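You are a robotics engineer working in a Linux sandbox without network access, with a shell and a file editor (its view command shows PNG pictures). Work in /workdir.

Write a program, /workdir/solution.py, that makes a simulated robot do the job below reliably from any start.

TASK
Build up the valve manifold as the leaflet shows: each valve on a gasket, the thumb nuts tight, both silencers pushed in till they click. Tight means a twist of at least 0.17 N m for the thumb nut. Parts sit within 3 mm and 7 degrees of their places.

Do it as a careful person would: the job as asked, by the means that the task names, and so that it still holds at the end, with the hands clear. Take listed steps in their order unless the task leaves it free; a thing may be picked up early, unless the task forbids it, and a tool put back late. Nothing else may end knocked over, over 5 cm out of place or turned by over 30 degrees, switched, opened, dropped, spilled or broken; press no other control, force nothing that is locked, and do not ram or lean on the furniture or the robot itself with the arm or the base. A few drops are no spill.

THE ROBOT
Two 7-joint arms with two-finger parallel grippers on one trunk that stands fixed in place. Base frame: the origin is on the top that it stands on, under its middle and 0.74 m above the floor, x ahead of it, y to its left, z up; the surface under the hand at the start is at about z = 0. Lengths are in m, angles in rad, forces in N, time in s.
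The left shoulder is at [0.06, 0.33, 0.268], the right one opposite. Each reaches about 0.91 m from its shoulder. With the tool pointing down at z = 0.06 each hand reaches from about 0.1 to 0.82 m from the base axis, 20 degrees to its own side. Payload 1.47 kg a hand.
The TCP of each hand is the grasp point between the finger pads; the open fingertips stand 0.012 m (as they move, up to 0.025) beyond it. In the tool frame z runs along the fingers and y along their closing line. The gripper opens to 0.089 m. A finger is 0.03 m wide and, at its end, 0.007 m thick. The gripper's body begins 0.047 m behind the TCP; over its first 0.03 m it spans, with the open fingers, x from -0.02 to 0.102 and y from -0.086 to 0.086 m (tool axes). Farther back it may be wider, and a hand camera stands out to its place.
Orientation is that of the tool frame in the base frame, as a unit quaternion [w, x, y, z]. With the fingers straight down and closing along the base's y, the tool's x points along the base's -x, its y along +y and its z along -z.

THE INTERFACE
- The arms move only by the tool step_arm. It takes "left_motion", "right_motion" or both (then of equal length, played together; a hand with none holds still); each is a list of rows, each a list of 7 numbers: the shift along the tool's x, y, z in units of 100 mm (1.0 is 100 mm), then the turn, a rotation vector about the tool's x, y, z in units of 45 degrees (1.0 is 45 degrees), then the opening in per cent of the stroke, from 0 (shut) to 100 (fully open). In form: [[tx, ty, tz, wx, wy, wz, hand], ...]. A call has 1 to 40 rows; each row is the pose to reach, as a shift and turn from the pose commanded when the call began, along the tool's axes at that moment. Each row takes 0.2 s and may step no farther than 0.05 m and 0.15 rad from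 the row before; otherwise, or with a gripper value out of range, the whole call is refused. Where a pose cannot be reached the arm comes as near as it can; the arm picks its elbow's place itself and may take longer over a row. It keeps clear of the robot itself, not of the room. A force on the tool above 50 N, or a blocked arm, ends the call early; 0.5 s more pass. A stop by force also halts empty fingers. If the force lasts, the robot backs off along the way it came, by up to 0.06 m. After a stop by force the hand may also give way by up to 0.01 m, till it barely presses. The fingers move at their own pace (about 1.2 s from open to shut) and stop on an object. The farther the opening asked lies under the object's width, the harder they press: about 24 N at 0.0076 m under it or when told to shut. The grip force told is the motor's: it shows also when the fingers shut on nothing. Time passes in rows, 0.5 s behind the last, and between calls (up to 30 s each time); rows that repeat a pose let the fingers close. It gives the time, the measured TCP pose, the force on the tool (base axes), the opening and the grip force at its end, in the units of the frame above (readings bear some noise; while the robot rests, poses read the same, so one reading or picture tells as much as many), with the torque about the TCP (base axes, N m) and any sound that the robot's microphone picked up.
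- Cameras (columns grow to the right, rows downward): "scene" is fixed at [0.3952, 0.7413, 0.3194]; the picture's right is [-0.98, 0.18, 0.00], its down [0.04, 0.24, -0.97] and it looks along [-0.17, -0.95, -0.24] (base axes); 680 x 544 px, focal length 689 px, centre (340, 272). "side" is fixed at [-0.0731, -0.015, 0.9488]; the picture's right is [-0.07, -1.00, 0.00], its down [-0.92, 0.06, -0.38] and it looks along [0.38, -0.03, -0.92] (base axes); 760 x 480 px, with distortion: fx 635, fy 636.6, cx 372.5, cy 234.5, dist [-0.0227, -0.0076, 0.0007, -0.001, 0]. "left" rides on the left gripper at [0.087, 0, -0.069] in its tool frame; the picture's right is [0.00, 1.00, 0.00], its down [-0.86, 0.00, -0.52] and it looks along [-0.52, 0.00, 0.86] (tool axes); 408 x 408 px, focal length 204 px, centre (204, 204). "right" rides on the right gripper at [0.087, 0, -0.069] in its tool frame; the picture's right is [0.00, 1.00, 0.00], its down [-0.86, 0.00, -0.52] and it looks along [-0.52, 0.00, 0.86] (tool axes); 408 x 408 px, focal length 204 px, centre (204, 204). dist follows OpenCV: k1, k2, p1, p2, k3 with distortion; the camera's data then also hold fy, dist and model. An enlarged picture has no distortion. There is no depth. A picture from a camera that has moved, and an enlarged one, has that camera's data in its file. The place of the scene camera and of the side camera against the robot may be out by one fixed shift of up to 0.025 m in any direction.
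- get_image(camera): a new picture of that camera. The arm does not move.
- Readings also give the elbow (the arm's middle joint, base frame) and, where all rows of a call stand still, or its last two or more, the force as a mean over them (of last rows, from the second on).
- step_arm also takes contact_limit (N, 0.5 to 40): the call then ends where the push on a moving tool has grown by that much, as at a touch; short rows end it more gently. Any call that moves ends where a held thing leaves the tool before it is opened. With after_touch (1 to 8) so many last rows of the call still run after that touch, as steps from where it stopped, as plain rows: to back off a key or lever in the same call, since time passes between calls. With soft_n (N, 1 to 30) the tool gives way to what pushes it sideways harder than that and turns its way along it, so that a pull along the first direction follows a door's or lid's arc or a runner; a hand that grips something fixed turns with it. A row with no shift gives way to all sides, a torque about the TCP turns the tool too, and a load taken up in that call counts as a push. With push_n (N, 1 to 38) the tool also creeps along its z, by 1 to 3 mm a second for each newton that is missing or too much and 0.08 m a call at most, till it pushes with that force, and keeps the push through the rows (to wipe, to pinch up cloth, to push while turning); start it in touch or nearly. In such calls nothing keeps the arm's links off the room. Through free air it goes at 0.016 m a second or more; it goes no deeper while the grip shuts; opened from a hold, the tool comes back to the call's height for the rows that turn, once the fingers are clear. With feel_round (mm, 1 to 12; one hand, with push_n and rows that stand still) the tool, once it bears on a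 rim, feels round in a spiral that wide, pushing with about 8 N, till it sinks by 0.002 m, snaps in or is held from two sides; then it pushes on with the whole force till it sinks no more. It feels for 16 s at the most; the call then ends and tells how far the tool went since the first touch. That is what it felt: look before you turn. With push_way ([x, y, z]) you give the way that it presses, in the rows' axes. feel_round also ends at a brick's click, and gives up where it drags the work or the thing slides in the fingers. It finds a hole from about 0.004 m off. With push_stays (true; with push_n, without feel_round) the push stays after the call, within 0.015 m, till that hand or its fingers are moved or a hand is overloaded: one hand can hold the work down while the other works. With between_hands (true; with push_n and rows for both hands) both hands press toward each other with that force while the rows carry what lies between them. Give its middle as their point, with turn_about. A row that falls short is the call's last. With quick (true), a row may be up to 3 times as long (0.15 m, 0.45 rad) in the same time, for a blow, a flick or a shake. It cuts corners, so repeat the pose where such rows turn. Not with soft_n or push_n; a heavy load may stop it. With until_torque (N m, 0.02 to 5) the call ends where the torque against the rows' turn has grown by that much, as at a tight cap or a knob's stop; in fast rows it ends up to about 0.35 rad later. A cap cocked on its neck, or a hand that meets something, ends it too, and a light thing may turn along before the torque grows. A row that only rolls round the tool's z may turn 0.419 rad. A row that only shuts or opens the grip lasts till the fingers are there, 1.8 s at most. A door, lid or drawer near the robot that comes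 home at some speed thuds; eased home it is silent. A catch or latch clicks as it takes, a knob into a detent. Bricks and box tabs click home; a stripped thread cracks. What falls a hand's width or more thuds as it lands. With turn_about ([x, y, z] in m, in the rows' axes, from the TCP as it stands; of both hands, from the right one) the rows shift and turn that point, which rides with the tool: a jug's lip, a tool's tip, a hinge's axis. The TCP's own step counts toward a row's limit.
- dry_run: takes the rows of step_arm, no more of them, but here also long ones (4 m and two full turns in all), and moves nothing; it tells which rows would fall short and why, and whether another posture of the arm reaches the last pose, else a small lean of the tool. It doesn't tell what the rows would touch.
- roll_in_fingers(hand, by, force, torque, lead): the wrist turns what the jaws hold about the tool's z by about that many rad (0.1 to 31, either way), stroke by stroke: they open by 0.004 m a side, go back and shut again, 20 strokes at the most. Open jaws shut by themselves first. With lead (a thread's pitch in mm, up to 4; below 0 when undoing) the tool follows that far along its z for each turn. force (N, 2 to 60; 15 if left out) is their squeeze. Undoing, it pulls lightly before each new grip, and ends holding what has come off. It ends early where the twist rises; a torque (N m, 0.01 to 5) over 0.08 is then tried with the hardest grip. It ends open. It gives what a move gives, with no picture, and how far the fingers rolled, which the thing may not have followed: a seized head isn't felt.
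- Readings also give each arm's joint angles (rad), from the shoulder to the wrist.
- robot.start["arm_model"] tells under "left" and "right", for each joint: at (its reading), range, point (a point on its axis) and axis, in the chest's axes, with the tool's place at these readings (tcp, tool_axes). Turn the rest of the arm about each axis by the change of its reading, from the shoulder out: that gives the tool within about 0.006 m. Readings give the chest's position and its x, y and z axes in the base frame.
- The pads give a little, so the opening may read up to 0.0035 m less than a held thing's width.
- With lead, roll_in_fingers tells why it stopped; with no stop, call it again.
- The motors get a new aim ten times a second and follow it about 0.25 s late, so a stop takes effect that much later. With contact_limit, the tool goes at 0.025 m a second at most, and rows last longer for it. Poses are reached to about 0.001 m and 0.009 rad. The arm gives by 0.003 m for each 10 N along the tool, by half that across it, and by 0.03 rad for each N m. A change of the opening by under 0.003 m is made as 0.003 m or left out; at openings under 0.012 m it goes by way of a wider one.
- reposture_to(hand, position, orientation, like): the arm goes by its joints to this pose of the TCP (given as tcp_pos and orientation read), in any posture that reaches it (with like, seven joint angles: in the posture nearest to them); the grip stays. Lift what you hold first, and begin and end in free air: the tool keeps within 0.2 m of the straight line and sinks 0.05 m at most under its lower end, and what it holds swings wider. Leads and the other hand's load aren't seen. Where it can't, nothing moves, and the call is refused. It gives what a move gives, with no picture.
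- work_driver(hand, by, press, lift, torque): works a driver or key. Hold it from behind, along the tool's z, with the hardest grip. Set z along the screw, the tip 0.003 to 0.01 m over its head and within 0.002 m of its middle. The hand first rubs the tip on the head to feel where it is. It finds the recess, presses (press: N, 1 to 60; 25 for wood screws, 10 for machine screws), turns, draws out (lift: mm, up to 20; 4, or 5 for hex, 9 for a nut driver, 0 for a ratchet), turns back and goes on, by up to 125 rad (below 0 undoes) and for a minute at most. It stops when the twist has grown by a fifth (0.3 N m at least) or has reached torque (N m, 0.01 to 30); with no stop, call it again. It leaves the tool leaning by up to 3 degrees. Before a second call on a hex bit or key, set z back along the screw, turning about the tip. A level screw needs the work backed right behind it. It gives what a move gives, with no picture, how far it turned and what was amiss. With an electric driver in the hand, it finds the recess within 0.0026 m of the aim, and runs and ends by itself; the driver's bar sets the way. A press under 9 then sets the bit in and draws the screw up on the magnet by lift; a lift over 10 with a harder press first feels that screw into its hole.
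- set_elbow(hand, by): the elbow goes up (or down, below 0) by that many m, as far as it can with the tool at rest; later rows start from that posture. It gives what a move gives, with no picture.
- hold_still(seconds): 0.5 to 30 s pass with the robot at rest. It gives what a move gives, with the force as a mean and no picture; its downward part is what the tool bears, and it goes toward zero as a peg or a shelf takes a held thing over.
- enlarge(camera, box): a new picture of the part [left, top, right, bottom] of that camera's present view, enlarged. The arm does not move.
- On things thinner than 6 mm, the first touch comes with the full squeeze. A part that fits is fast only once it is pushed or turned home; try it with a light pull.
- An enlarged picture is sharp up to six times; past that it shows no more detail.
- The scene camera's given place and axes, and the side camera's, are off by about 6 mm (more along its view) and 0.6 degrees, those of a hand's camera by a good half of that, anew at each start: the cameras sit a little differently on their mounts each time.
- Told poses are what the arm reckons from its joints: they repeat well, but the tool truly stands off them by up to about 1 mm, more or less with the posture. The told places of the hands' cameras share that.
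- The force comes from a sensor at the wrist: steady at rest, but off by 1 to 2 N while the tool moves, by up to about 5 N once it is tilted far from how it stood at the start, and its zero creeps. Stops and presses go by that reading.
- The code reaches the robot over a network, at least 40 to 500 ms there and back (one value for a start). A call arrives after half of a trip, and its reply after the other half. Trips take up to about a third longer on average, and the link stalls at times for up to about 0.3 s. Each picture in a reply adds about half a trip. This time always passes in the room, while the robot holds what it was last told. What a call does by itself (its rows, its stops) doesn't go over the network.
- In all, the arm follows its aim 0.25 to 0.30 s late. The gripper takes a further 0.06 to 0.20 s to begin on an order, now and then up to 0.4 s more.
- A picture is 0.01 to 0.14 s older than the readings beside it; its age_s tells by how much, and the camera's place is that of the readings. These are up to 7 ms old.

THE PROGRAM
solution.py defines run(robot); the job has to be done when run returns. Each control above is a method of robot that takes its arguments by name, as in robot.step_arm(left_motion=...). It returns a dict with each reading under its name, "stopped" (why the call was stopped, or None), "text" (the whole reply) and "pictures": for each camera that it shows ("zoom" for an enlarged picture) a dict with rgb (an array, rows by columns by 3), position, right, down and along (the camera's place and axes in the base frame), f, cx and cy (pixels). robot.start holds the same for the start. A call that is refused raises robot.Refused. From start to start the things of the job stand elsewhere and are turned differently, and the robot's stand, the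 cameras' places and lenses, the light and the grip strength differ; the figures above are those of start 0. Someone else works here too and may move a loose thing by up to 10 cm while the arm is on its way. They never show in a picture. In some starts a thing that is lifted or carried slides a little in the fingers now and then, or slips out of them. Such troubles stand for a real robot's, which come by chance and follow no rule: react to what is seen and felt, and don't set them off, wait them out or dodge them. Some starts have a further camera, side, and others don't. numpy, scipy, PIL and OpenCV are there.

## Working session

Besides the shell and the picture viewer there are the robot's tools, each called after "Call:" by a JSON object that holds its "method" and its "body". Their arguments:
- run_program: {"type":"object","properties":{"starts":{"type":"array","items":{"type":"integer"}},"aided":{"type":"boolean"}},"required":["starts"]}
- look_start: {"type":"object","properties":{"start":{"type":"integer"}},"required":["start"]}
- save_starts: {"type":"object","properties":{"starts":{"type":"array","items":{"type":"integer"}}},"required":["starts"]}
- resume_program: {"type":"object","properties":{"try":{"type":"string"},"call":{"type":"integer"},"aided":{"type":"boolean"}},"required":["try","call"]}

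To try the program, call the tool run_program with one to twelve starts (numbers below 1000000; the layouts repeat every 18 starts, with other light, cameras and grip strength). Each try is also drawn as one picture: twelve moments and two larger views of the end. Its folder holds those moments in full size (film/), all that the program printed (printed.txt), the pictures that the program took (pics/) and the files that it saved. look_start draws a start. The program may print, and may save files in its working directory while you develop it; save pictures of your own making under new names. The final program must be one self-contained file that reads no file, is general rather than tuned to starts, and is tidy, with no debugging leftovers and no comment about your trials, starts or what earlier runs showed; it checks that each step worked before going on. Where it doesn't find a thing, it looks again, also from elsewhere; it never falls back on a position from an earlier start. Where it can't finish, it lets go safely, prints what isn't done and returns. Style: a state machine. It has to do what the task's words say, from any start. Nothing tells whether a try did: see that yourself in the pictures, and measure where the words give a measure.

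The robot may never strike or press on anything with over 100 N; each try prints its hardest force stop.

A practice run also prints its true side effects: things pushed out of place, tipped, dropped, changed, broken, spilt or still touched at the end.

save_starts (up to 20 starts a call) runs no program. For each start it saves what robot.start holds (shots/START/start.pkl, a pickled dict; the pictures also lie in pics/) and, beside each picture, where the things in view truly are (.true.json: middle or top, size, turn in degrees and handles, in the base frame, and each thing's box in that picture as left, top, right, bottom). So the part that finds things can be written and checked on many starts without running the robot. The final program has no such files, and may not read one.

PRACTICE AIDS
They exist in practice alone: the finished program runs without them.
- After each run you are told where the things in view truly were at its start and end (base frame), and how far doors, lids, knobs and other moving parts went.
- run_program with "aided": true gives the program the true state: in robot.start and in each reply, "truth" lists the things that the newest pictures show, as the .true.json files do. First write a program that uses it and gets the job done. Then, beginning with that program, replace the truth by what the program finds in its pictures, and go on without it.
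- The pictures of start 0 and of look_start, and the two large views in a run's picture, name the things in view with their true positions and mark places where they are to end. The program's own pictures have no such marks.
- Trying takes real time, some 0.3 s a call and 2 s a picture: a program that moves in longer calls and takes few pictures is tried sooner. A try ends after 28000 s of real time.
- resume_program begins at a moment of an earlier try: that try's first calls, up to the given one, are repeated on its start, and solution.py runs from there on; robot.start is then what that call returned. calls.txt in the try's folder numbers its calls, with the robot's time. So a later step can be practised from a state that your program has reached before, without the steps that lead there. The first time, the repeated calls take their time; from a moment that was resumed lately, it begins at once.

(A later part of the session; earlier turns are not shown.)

View /workdir/v/side0.png

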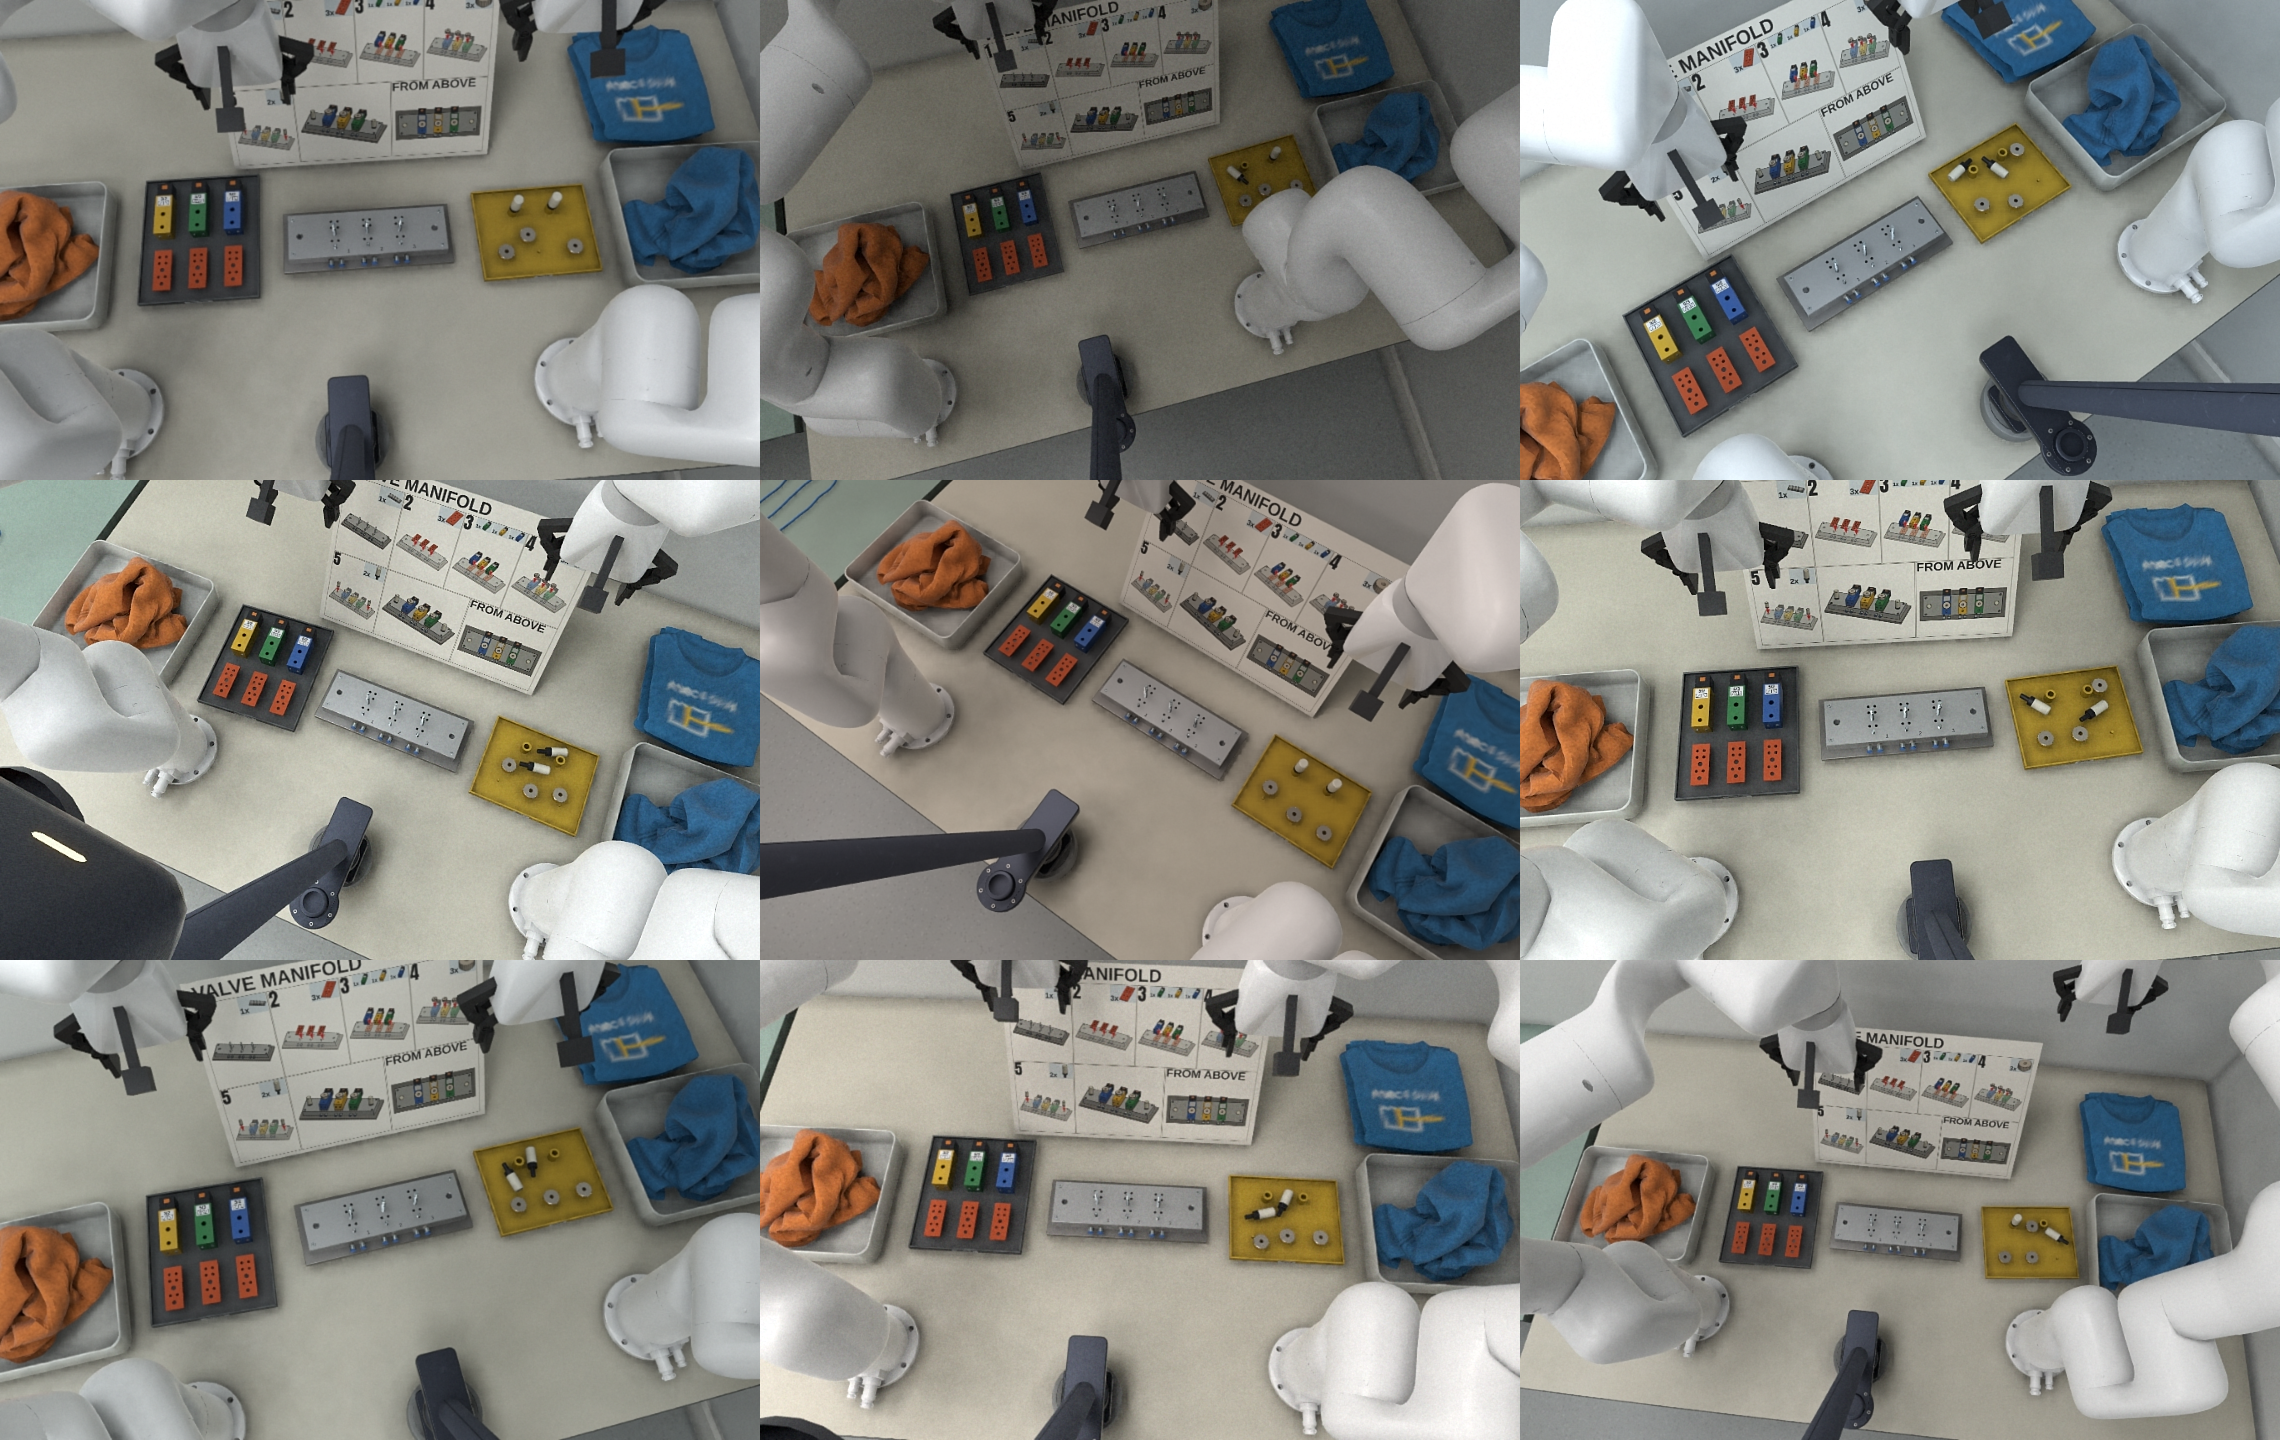

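View /workdir/v/side1.png

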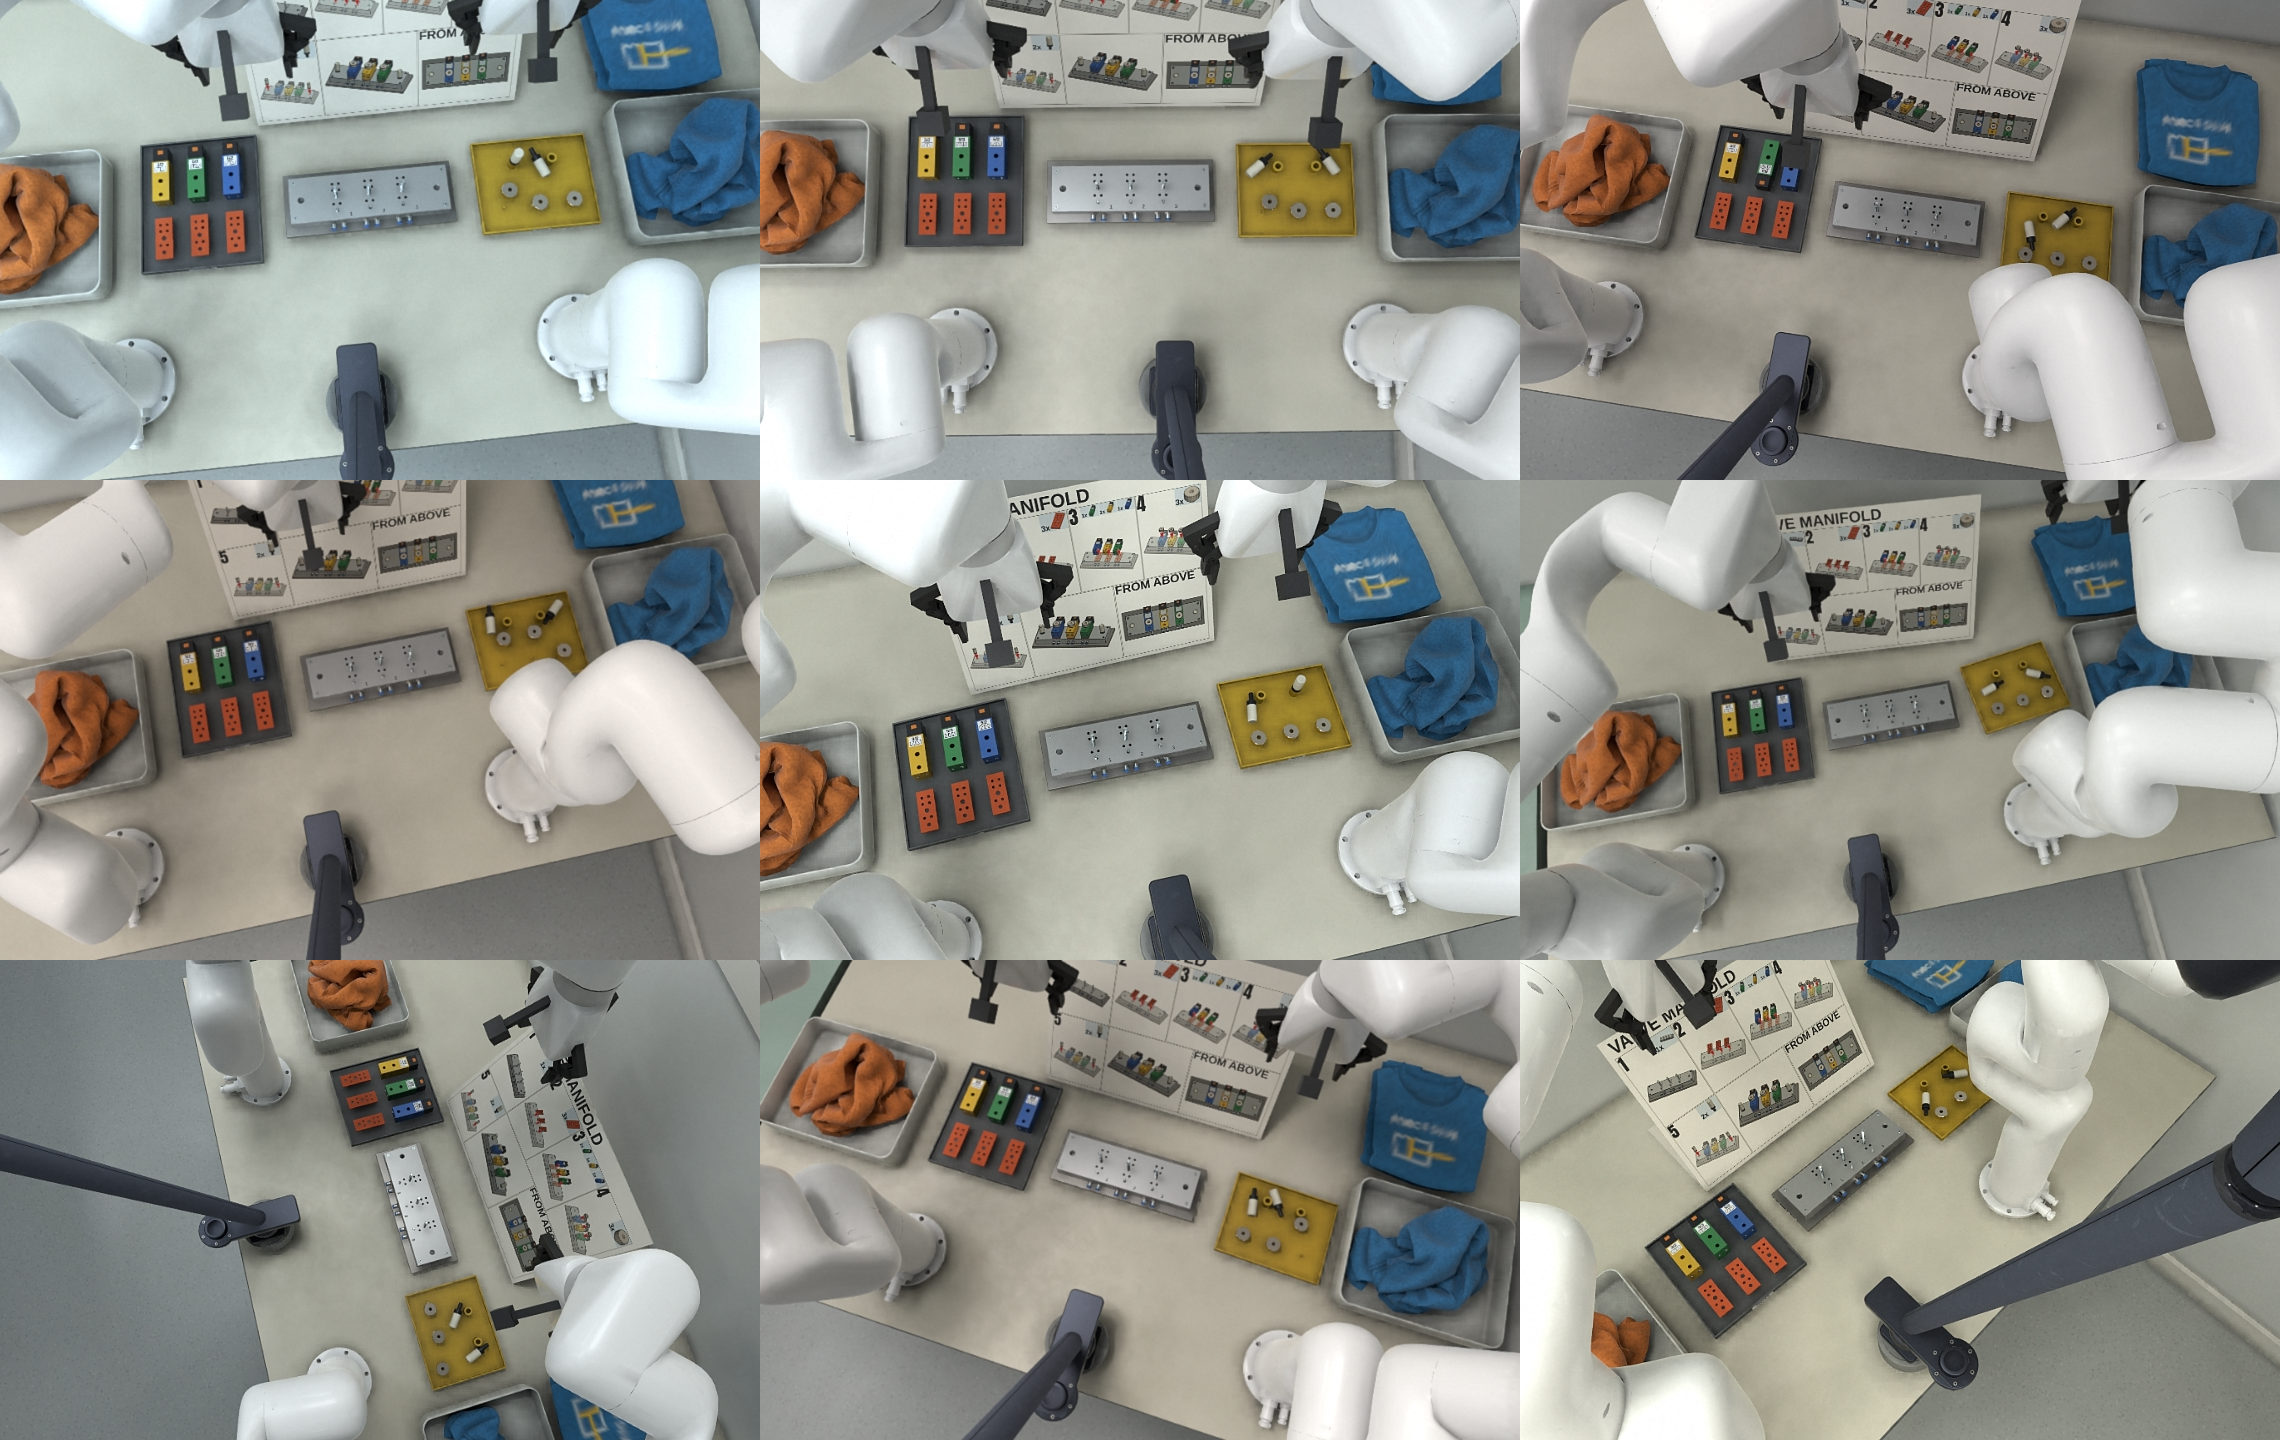

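```bash
cd /workdir; cat > solution.py <<'EOF'
import numpy as np
from PIL import Image
from scipy.spatial.transform import Rotation as Rot
def Rq(q): return Rot.from_quat([q[1],q[2],q[3],q[0]])
def run(robot):
    st=dict(robot.start)
    def goto(hand,p,R,grip=100):
        p0=np.array(st[hand+'_tcp_pos']);R0=Rq(st[hand+'_orientation'])
        d=R0.inv().apply(np.array(p)-p0); w=(R0.inv()*R).as_rotvec()
        n=int(max(np.linalg.norm(d)/0.04,np.linalg.norm(w)/0.13))+1
        rows=[list(d*10*(i+1)/n)+list(w/(np.pi/4)*(i+1)/n)+[grip] for i in range(n)]
        r=robot.step_arm(**{hand+'_motion':rows}); st.update(r); print(r['text'], list(r['pictures'].keys()))
        return r
    D=Rq([0,0,1,0])
    r=robot.enlarge(camera='side',box=[220,0,510,170]); print(r['text'])
    r=robot.enlarge(camera='side',box=[380,70,500,160])
    r=robot.enlarge(camera='side',box=[295,75,395,160])
    r=robot.enlarge(camera='side',box=[275,190,465,285])
    goto('left',[0.33,0.25,0.17],D)
    r=robot.get_image(camera='left')
    r=robot.enlarge(camera='left',box=[0,0,408,300]); print(r['text'],{k:v for k,v in r['pictures']['zoom'].items() if k!='rgb'})
    goto('right',[0.30,-0.04,0.2],D)
    r=robot.get_image(camera='right')
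    r=robot.enlarge(camera='right',box=[50,0,358,200])
    r=robot.enlarge(camera='right',box=[150,50,258,158])
    goto('right',[0.30,-0.04,0.3],D*Rot.from_euler('y',20,degrees=True))
    r=robot.enlarge(camera='right',box=[0,0,408,408])
    goto('right',[0.30,-0.3,0.3],D)
    goto('right',[0.30,-0.3,0.15],D)
    r=robot.enlarge(camera='right',box=[50,0,358,250])
    r=robot.enlarge(camera='side',box=[220,0,370,90])
    r=robot.enlarge(camera='side',box=[350,0,500,90])
    r=robot.enlarge(camera='side',box=[220,70,370,170])
EOF
```

```text
(no output)
```

Call:
{"method": "run_program", "body": {"starts": [0], "aided": true}}

```text
start 0: the program ran to its end; ended at 10 s after 19 calls; force stops 0; side effects: none; picture: runs/002_start0/film.png
truly, at the start (base frame, m): valve gasket middle [0.268, 0.276, 0.019], turned -90.0 degrees; solenoid valve middle [0.367, 0.168, 0.019], turned -90.0 degrees; valve gasket middle [0.268, 0.222, 0.019], turned -90.0 degrees; solenoid valve middle [0.367, 0.276, 0.019], turned -90.0 degrees; valve gasket middle [0.268, 0.168, 0.019], turned -90.0 degrees; solenoid valve middle [0.367, 0.222, 0.019], turned -90.0 degrees; thumb nut middle [0.261, -0.252, 0.013], turned 91.0 degrees; thumb nut middle [0.287, -0.29, 0.013], turned -3.0 degrees; thumb nut middle [0.263, -0.36, 0.013], turned 91.0 degrees; silencer middle [0.331, -0.275, 0.033], turned 91.0 degrees; silencer middle [0.332, -0.335, 0.033], turned 91.0 degrees; leaflet middle [0.538, -0.04, 0.133], turned -90.0 degrees; valve manifold middle [0.303, -0.04, 0.038], turned -90.0 degrees; grey valve tray middle [0.323, 0.222, 0.009], turned -90.0 degrees; yellow parts tray middle [0.297, -0.306, 0.011], turned -89.0 degrees
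truly, at the end (base frame, m): valve gasket middle [0.268, 0.276, 0.019], turned -90.0 degrees; solenoid valve middle [0.367, 0.168, 0.019], turned -90.0 degrees; valve gasket middle [0.268, 0.222, 0.019], turned -90.0 degrees; solenoid valve middle [0.367, 0.276, 0.019], turned -90.0 degrees; valve gasket middle [0.268, 0.168, 0.019], turned -90.0 degrees; solenoid valve middle [0.367, 0.222, 0.019], turned -90.0 degrees; thumb nut middle [0.261, -0.252, 0.013], turned 91.0 degrees; thumb nut middle [0.287, -0.29, 0.013], turned -3.0 degrees; thumb nut middle [0.263, -0.36, 0.013], turned 91.0 degrees; silencer middle [0.331, -0.275, 0.033], turned 91.0 degrees; silencer middle [0.332, -0.335, 0.033], turned 91.0 degrees; yellow parts tray middle [0.297, -0.306, 0.011], turned -89.0 degrees; grey valve tray middle [0.323, 0.222, 0.009], turned -90.0 degrees; orange t-shirt middle [0.302, 0.491, 0.04], its own corners (two of the hem, then the upper outer ends) [[0.346, 0.432, 0.006], [0.298, 0.468, 0.005], [0.308, 0.59, 0.005], [0.385, 0.452, 0.005]], the middle of its top edge [0.295, 0.516, 0.061], 17% lying open; valve manifold middle [0.303, -0.04, 0.038], turned -90.0 degrees; blue t-shirt middle [0.302, -0.569, 0.04], its own corners (two of the hem, then the upper outer ends) [[0.347, -0.628, 0.006], [0.298, -0.592, 0.005], [0.309, -0.47, 0.005], [0.385, -0.608, 0.005]], the middle of its top edge [0.295, -0.544, 0.061], 17% lying open
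 axes: [[1.0, 0.0, 0.0], [0.0, 1.0, 0.0], [0.0, 0.0, 1.0]] []
time_s: 6.0
left_tcp_pos: [0.3298, 0.2497, 0.1697]
left_orientation: [0.0, 0.0, 1.0, 0.001]
left_wrist_force: [-0.1, 0.2, 0.0]
left_ft_torque: [-0.03, -0.02, -0.01]
left_grip_width: 0.0889
left_grasp_force: 0.0
left_joint angles: [0.665, -0.644, -0.363, 2.747, -0.255, 1.021, -2.637]
left_elbow: [-0.0359, 0.429, 0.5321]
right_tcp_pos: [0.3005, -0.0406, 0.2997]
right_orientation: [-0.174, -0.001, 0.985, 0.002]
right_wrist_force: [-0.5, 0.4, -0.3]
right_ft_torque: [-0.08, -0.04, 0.0]
right_grip_width: 0.0889
right_grasp_force: 0.0
right_joint angles: [1.618, -0.22, -0.806, 1.983, 0.103, 1.545, -2.316]
right_elbow: [0.0988, -0.3572, 0.5621]
right joints allow a turn about the tool's z of: [5.411, -1.92]
chest position: [-0.0, -0.0001, 0.2681]
chest axes: [[1.0, 0.0, 0.0], [0.0, 1.0, 0.0], [0.0, 0.0, 1.0]] []
time_s: 8.2
left_tcp_pos: [0.3298, 0.2496, 0.1697]
left_orientation: [0.0, 0.0, 1.0, 0.0]
left_wrist_force: [-0.2, 0.4, -0.2]
left_ft_torque: [-0.06, -0.02, 0.0]
left_grip_width: 0.0889
left_grasp_force: 0.0
left_joint angles: [0.665, -0.644, -0.363, 2.747, -0.255, 1.021, -2.637]
left_elbow: [-0.0359, 0.429, 0.5321]
right_tcp_pos: [0.3012, -0.3, 0.3003]
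right_orientation: [-0.002, 0.002, 1.0, -0.001]
right_wrist_force: [-0.1, 0.1, -0.1]
right_ft_torque: [-0.02, -0.02, 0.01]
right_grip_width: 0.0889
right_grasp_force: 0.0
right_joint angles: [1.148, -1.1, -0.585, 2.456, -0.515, 1.695, -2.351]
right_elbow: [-0.013, -0.562, 0.4401]
right joints allow a turn about the tool's z of: [6.283, -1.745]
chest position: [-0.0, -0.0001, 0.2681]
chest axes: [[1.0, -0.0001, 0.0], [0.0001, 1.0, 0.0], [0.0, 0.0, 1.0]] []
time_s: 9.7
left_tcp_pos: [0.3298, 0.2497, 0.1697]
left_orientation: [0.0, 0.0, 1.0, 0.0]
left_wrist_force: [-0.1, 0.0, -0.2]
left_ft_torque: [0.0, -0.01, -0.01]
left_grip_width: 0.0889
left_grasp_force: 0.0
left_joint angles: [0.665, -0.644, -0.363, 2.747, -0.255, 1.021, -2.637]
left_elbow: [-0.0359, 0.429, 0.5321]
right_tcp_pos: [0.2993, -0.2993, 0.1506]
right_orientation: [0.001, -0.003, 1.0, 0.0]
right_wrist_force: [0.0, -0.2, 0.6]
right_ft_torque: [0.01, 0.0, 0.0]
right_grip_width: 0.0889
right_grasp_force: 0.1
right_joint angles: [1.052, -1.143, -0.871, 2.84, -0.796, 1.344, -2.33]
right_elbow: [-0.0299, -0.5691, 0.4198]
right joints allow a turn about the tool's z of: [6.283, -1.047]
chest position: [-0.0, -0.0001, 0.2681]
chest axes: [[1.0, 0.0, 0.0], [0.0, 1.0, 0.0], [0.0, 0.0, 1.0]] []
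```

```bash
cd /workdir; ls -R runs/002_start0; cat runs/002_start0/calls.txt; head -60 runs/002_start0/printed.txt; python3 -c "
from PIL import Image; import glob
for f in sorted(glob.glob('runs/002_start0/pics/*.png')): print(f, Image.open(f).size)"
```

```text
runs/002_start0:
calls.txt
film
film.png
pics
printed.txt
solution.py

runs/002_start0/film:
00_0s.png
01_0s.png
02_0s.png
03_6s.png
04_6s.png
05_6s.png
06_6s.png
07_6s.png
08_6s.png
09_10s.png
10_10s.png
11_10s.png

runs/002_start0/pics:
000_left.json
000_left.png
000_right.json
000_right.png
000_scene.json
000_scene.png
000_side.json
000_side.png
001_zoom.json
001_zoom.png
002_zoom.json
002_zoom.png
003_zoom.json
003_zoom.png
004_zoom.json
004_zoom.png
006_left.json
006_left.png
007_zoom.json
007_zoom.png
009_right.json
009_right.png
010_zoom.json
010_zoom.png
011_zoom.json
011_zoom.png
014_zoom.json
014_zoom.png
017_zoom.json
017_zoom.png
018_zoom.json
018_zoom.png
019_zoom.json
019_zoom.png
020_zoom.json
020_zoom.png
1 0.1 s enlarge
2 0.2 s enlarge
3 0.3 s enlarge
4 0.3 s enlarge
5 2.2 s step_arm
6 2.2 s get_image
7 2.3 s enlarge
8 4.5 s step_arm
9 4.6 s get_image
10 4.7 s enlarge
11 4.8 s enlarge
12 6.0 s step_arm
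13 6.0 s enlarge
14 8.2 s step_arm
15 9.7 s step_arm
16 9.8 s enlarge
17 9.9 s enlarge
18 10.0 s enlarge
19 10.1 s enlarge
2.61 times; it has an f, cx and cy of its own
time_s: 2.2
left_tcp_pos: [0.3296, 0.25, 0.1695]
left_orientation: [0.0, 0.0, 1.0, -0.001]
left_wrist_force: [0.1, 0.3, 0.0]
left_ft_torque: [-0.05, 0.02, 0.0]
left_grip_width: 0.0889
left_grasp_force: 0.0
left_joint angles: [0.665, -0.646, -0.367, 2.749, -0.255, 1.021, -2.639]
left_elbow: [-0.037, 0.429, 0.5309]
right_tcp_pos: [0.3774, -0.2687, 0.3663]
right_orientation: [0.001, 0.001, 1.0, 0.0]
right_wrist_force: [0.1, 0.0, 0.0]
right_ft_torque: [0.0, 0.01, 0.0]
right_grip_width: 0.0889
right_grasp_force: 0.0
right_joint angles: [1.288, -0.771, -0.684, 2.094, -0.461, 1.679, -2.436]
right_elbow: [0.0428, -0.507, 0.506]
left joints allow a turn about the tool's z of: [1.222, -6.283]
chest position: [-0.0, -0.0001, 0.2681]
chest axes: [[1.0, 0.0, 0.0], [0.0, 1.0, 0.0], [0.0, 0.0, 1.0]] []
1.00 times; it has an f, cx and cy of its own {'position': array([0.243 , 0.2497, 0.2396]), 'right': array([3.e-04, 1.e+00, 1.e-03]), 'down': array([ 8.561e-01, -8.000e-04,  5.168e-01]), 'along': array([ 5.168e-01,  8.000e-04, -8.561e-01]), 'f': 204.3, 'cx': 204.0, 'cy': 204.0, 'age_s': 0.113}
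time_s: 4.5
left_tcp_pos: [0.3298, 0.2497, 0.1697]
left_orientation: [0.0, 0.0, 1.0, 0.001]
left_wrist_force: [-0.1, 0.2, -0.1]
left_ft_torque: [-0.03, -0.02, 0.0]
left_grip_width: 0.0889
left_grasp_force: 0.1
left_joint angles: [0.665, -0.644, -0.363, 2.747, -0.255, 1.021, -2.637]
left_elbow: [-0.0359, 0.429, 0.5321]
right_tcp_pos: [0.2988, -0.0401, 0.1998]
right_orientation: [0.001, 0.001, 1.0, -0.002]
right_wrist_force: [0.0, 0.0, -0.1]
right_ft_torque: [-0.01, 0.02, 0.01]
right_grip_width: 0.0889
right_grasp_force: 0.0
right_joint angles: [1.541, -0.346, -0.614, 2.41, -0.234, 1.033, -2.065]
right_elbow: [0.088, -0.3898, 0.5579]
right joints allow a turn about the tool's z of: [5.411, -1.571]
chest position: [-0.0, -0.0001, 0.2681]
chest axes: [[1.0, 0.0, 0.0], [0.0, 1.0, 0.0], [0.0, 0.0, 1.0]] []
time_s: 6.0
left_tcp_pos: [0.3298, 0.2497, 0.1697]
left_orientation: [0.0, 0.0, 1.0, 0.001]
left_wrist_force: [-0.1, 0.2, 0.0]
left_ft_torque: [-0.03, -0.02, -0.01]
left_grip_width: 0.0889
left_grasp_force: 0.0
left_joint angles: [0.665, -0.644, -0.363, 2.747, -0.255, 1.021, -2.637]
left_elbow: [-0.0359, 0.429, 0.5321]
right_tcp_pos: [0.3005, -0.0406, 0.2997]
right_orientation: [-0.174, -0.001, 0.985, 0.002]
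right_wrist_force: [-0.5, 0.4, -0.3]
right_ft_torque: [-0.08, -0.04, 0.0]
right_grip_width: 0.0889
right_grasp_force: 0.0
right_joint angles: [1.618, -0.22, -0.806, 1.983, 0.103, 1.545, -2.316]
right_elbow: [0.0988, -0.3572, 0.5621]
right joints allow a turn about the tool's z of: [5.411, -1.92]
runs/002_start0/pics/000_left.png (408, 408)
runs/002_start0/pics/000_right.png (408, 408)
runs/002_start0/pics/000_scene.png (680, 544)
runs/002_start0/pics/000_side.png (760, 480)
runs/002_start0/pics/001_zoom.png (760, 479)
runs/002_start0/pics/002_zoom.png (760, 479)
runs/002_start0/pics/003_zoom.png (760, 479)
runs/002_start0/pics/004_zoom.png (760, 479)
runs/002_start0/pics/006_left.png (408, 408)
runs/002_start0/pics/007_zoom.png (408, 408)
runs/002_start0/pics/009_right.png (408, 408)
runs/002_start0/pics/010_zoom.png (408, 408)
runs/002_start0/pics/011_zoom.png (408, 408)
runs/002_start0/pics/014_zoom.png (408, 408)
runs/002_start0/pics/017_zoom.png (408, 408)
runs/002_start0/pics/018_zoom.png (760, 479)
runs/002_start0/pics/019_zoom.png (760, 479)
runs/002_start0/pics/020_zoom.png (760, 479)
```

```bash
cd /workdir; cat > mont.py <<'EOF'
import sys
from PIL import Image, ImageDraw
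def mont(files,out,cols=3,scale=1.0,label=True):
    ims=[Image.open(f).convert('RGB') for f in files]
    w=int(max(i.size[0] for i in ims)*scale);h=int(max(i.size[1] for i in ims)*scale)
    rows=(len(ims)+cols-1)//cols
    W=Image.new('RGB',(w*cols,h*rows))
    for k,(i,f) in enumerate(zip(ims,files)):
        i=i.resize((int(i.size[0]*scale),int(i.size[1]*scale)),Image.LANCZOS)
        if label: ImageDraw.Draw(i).text((2,2),'/'.join(f.split('/')[-3:]).replace('/pics',''),fill=(255,0,255))
        W.paste(i,((k%cols)*w,(k//cols)*h))
    W.save(out)
if __name__=='__main__':
    mont(sys.argv[4:],sys.argv[1],int(sys.argv[2]),float(sys.argv[3]))
EOF
P=runs/002_start0/pics; python3 mont.py v/a.png 2 1 $P/002_zoom.png $P/003_zoom.png $P/004_zoom.png $P/018_zoom.png $P/019_zoom.png $P/020_zoom.png; python3 mont.py v/b.png 3 1.5 $P/006_left.png $P/009_right.png $P/010_zoom.png $P/011_zoom.png $P/014_zoom.png $P/017_zoom.png
```

```text
(no output)
```

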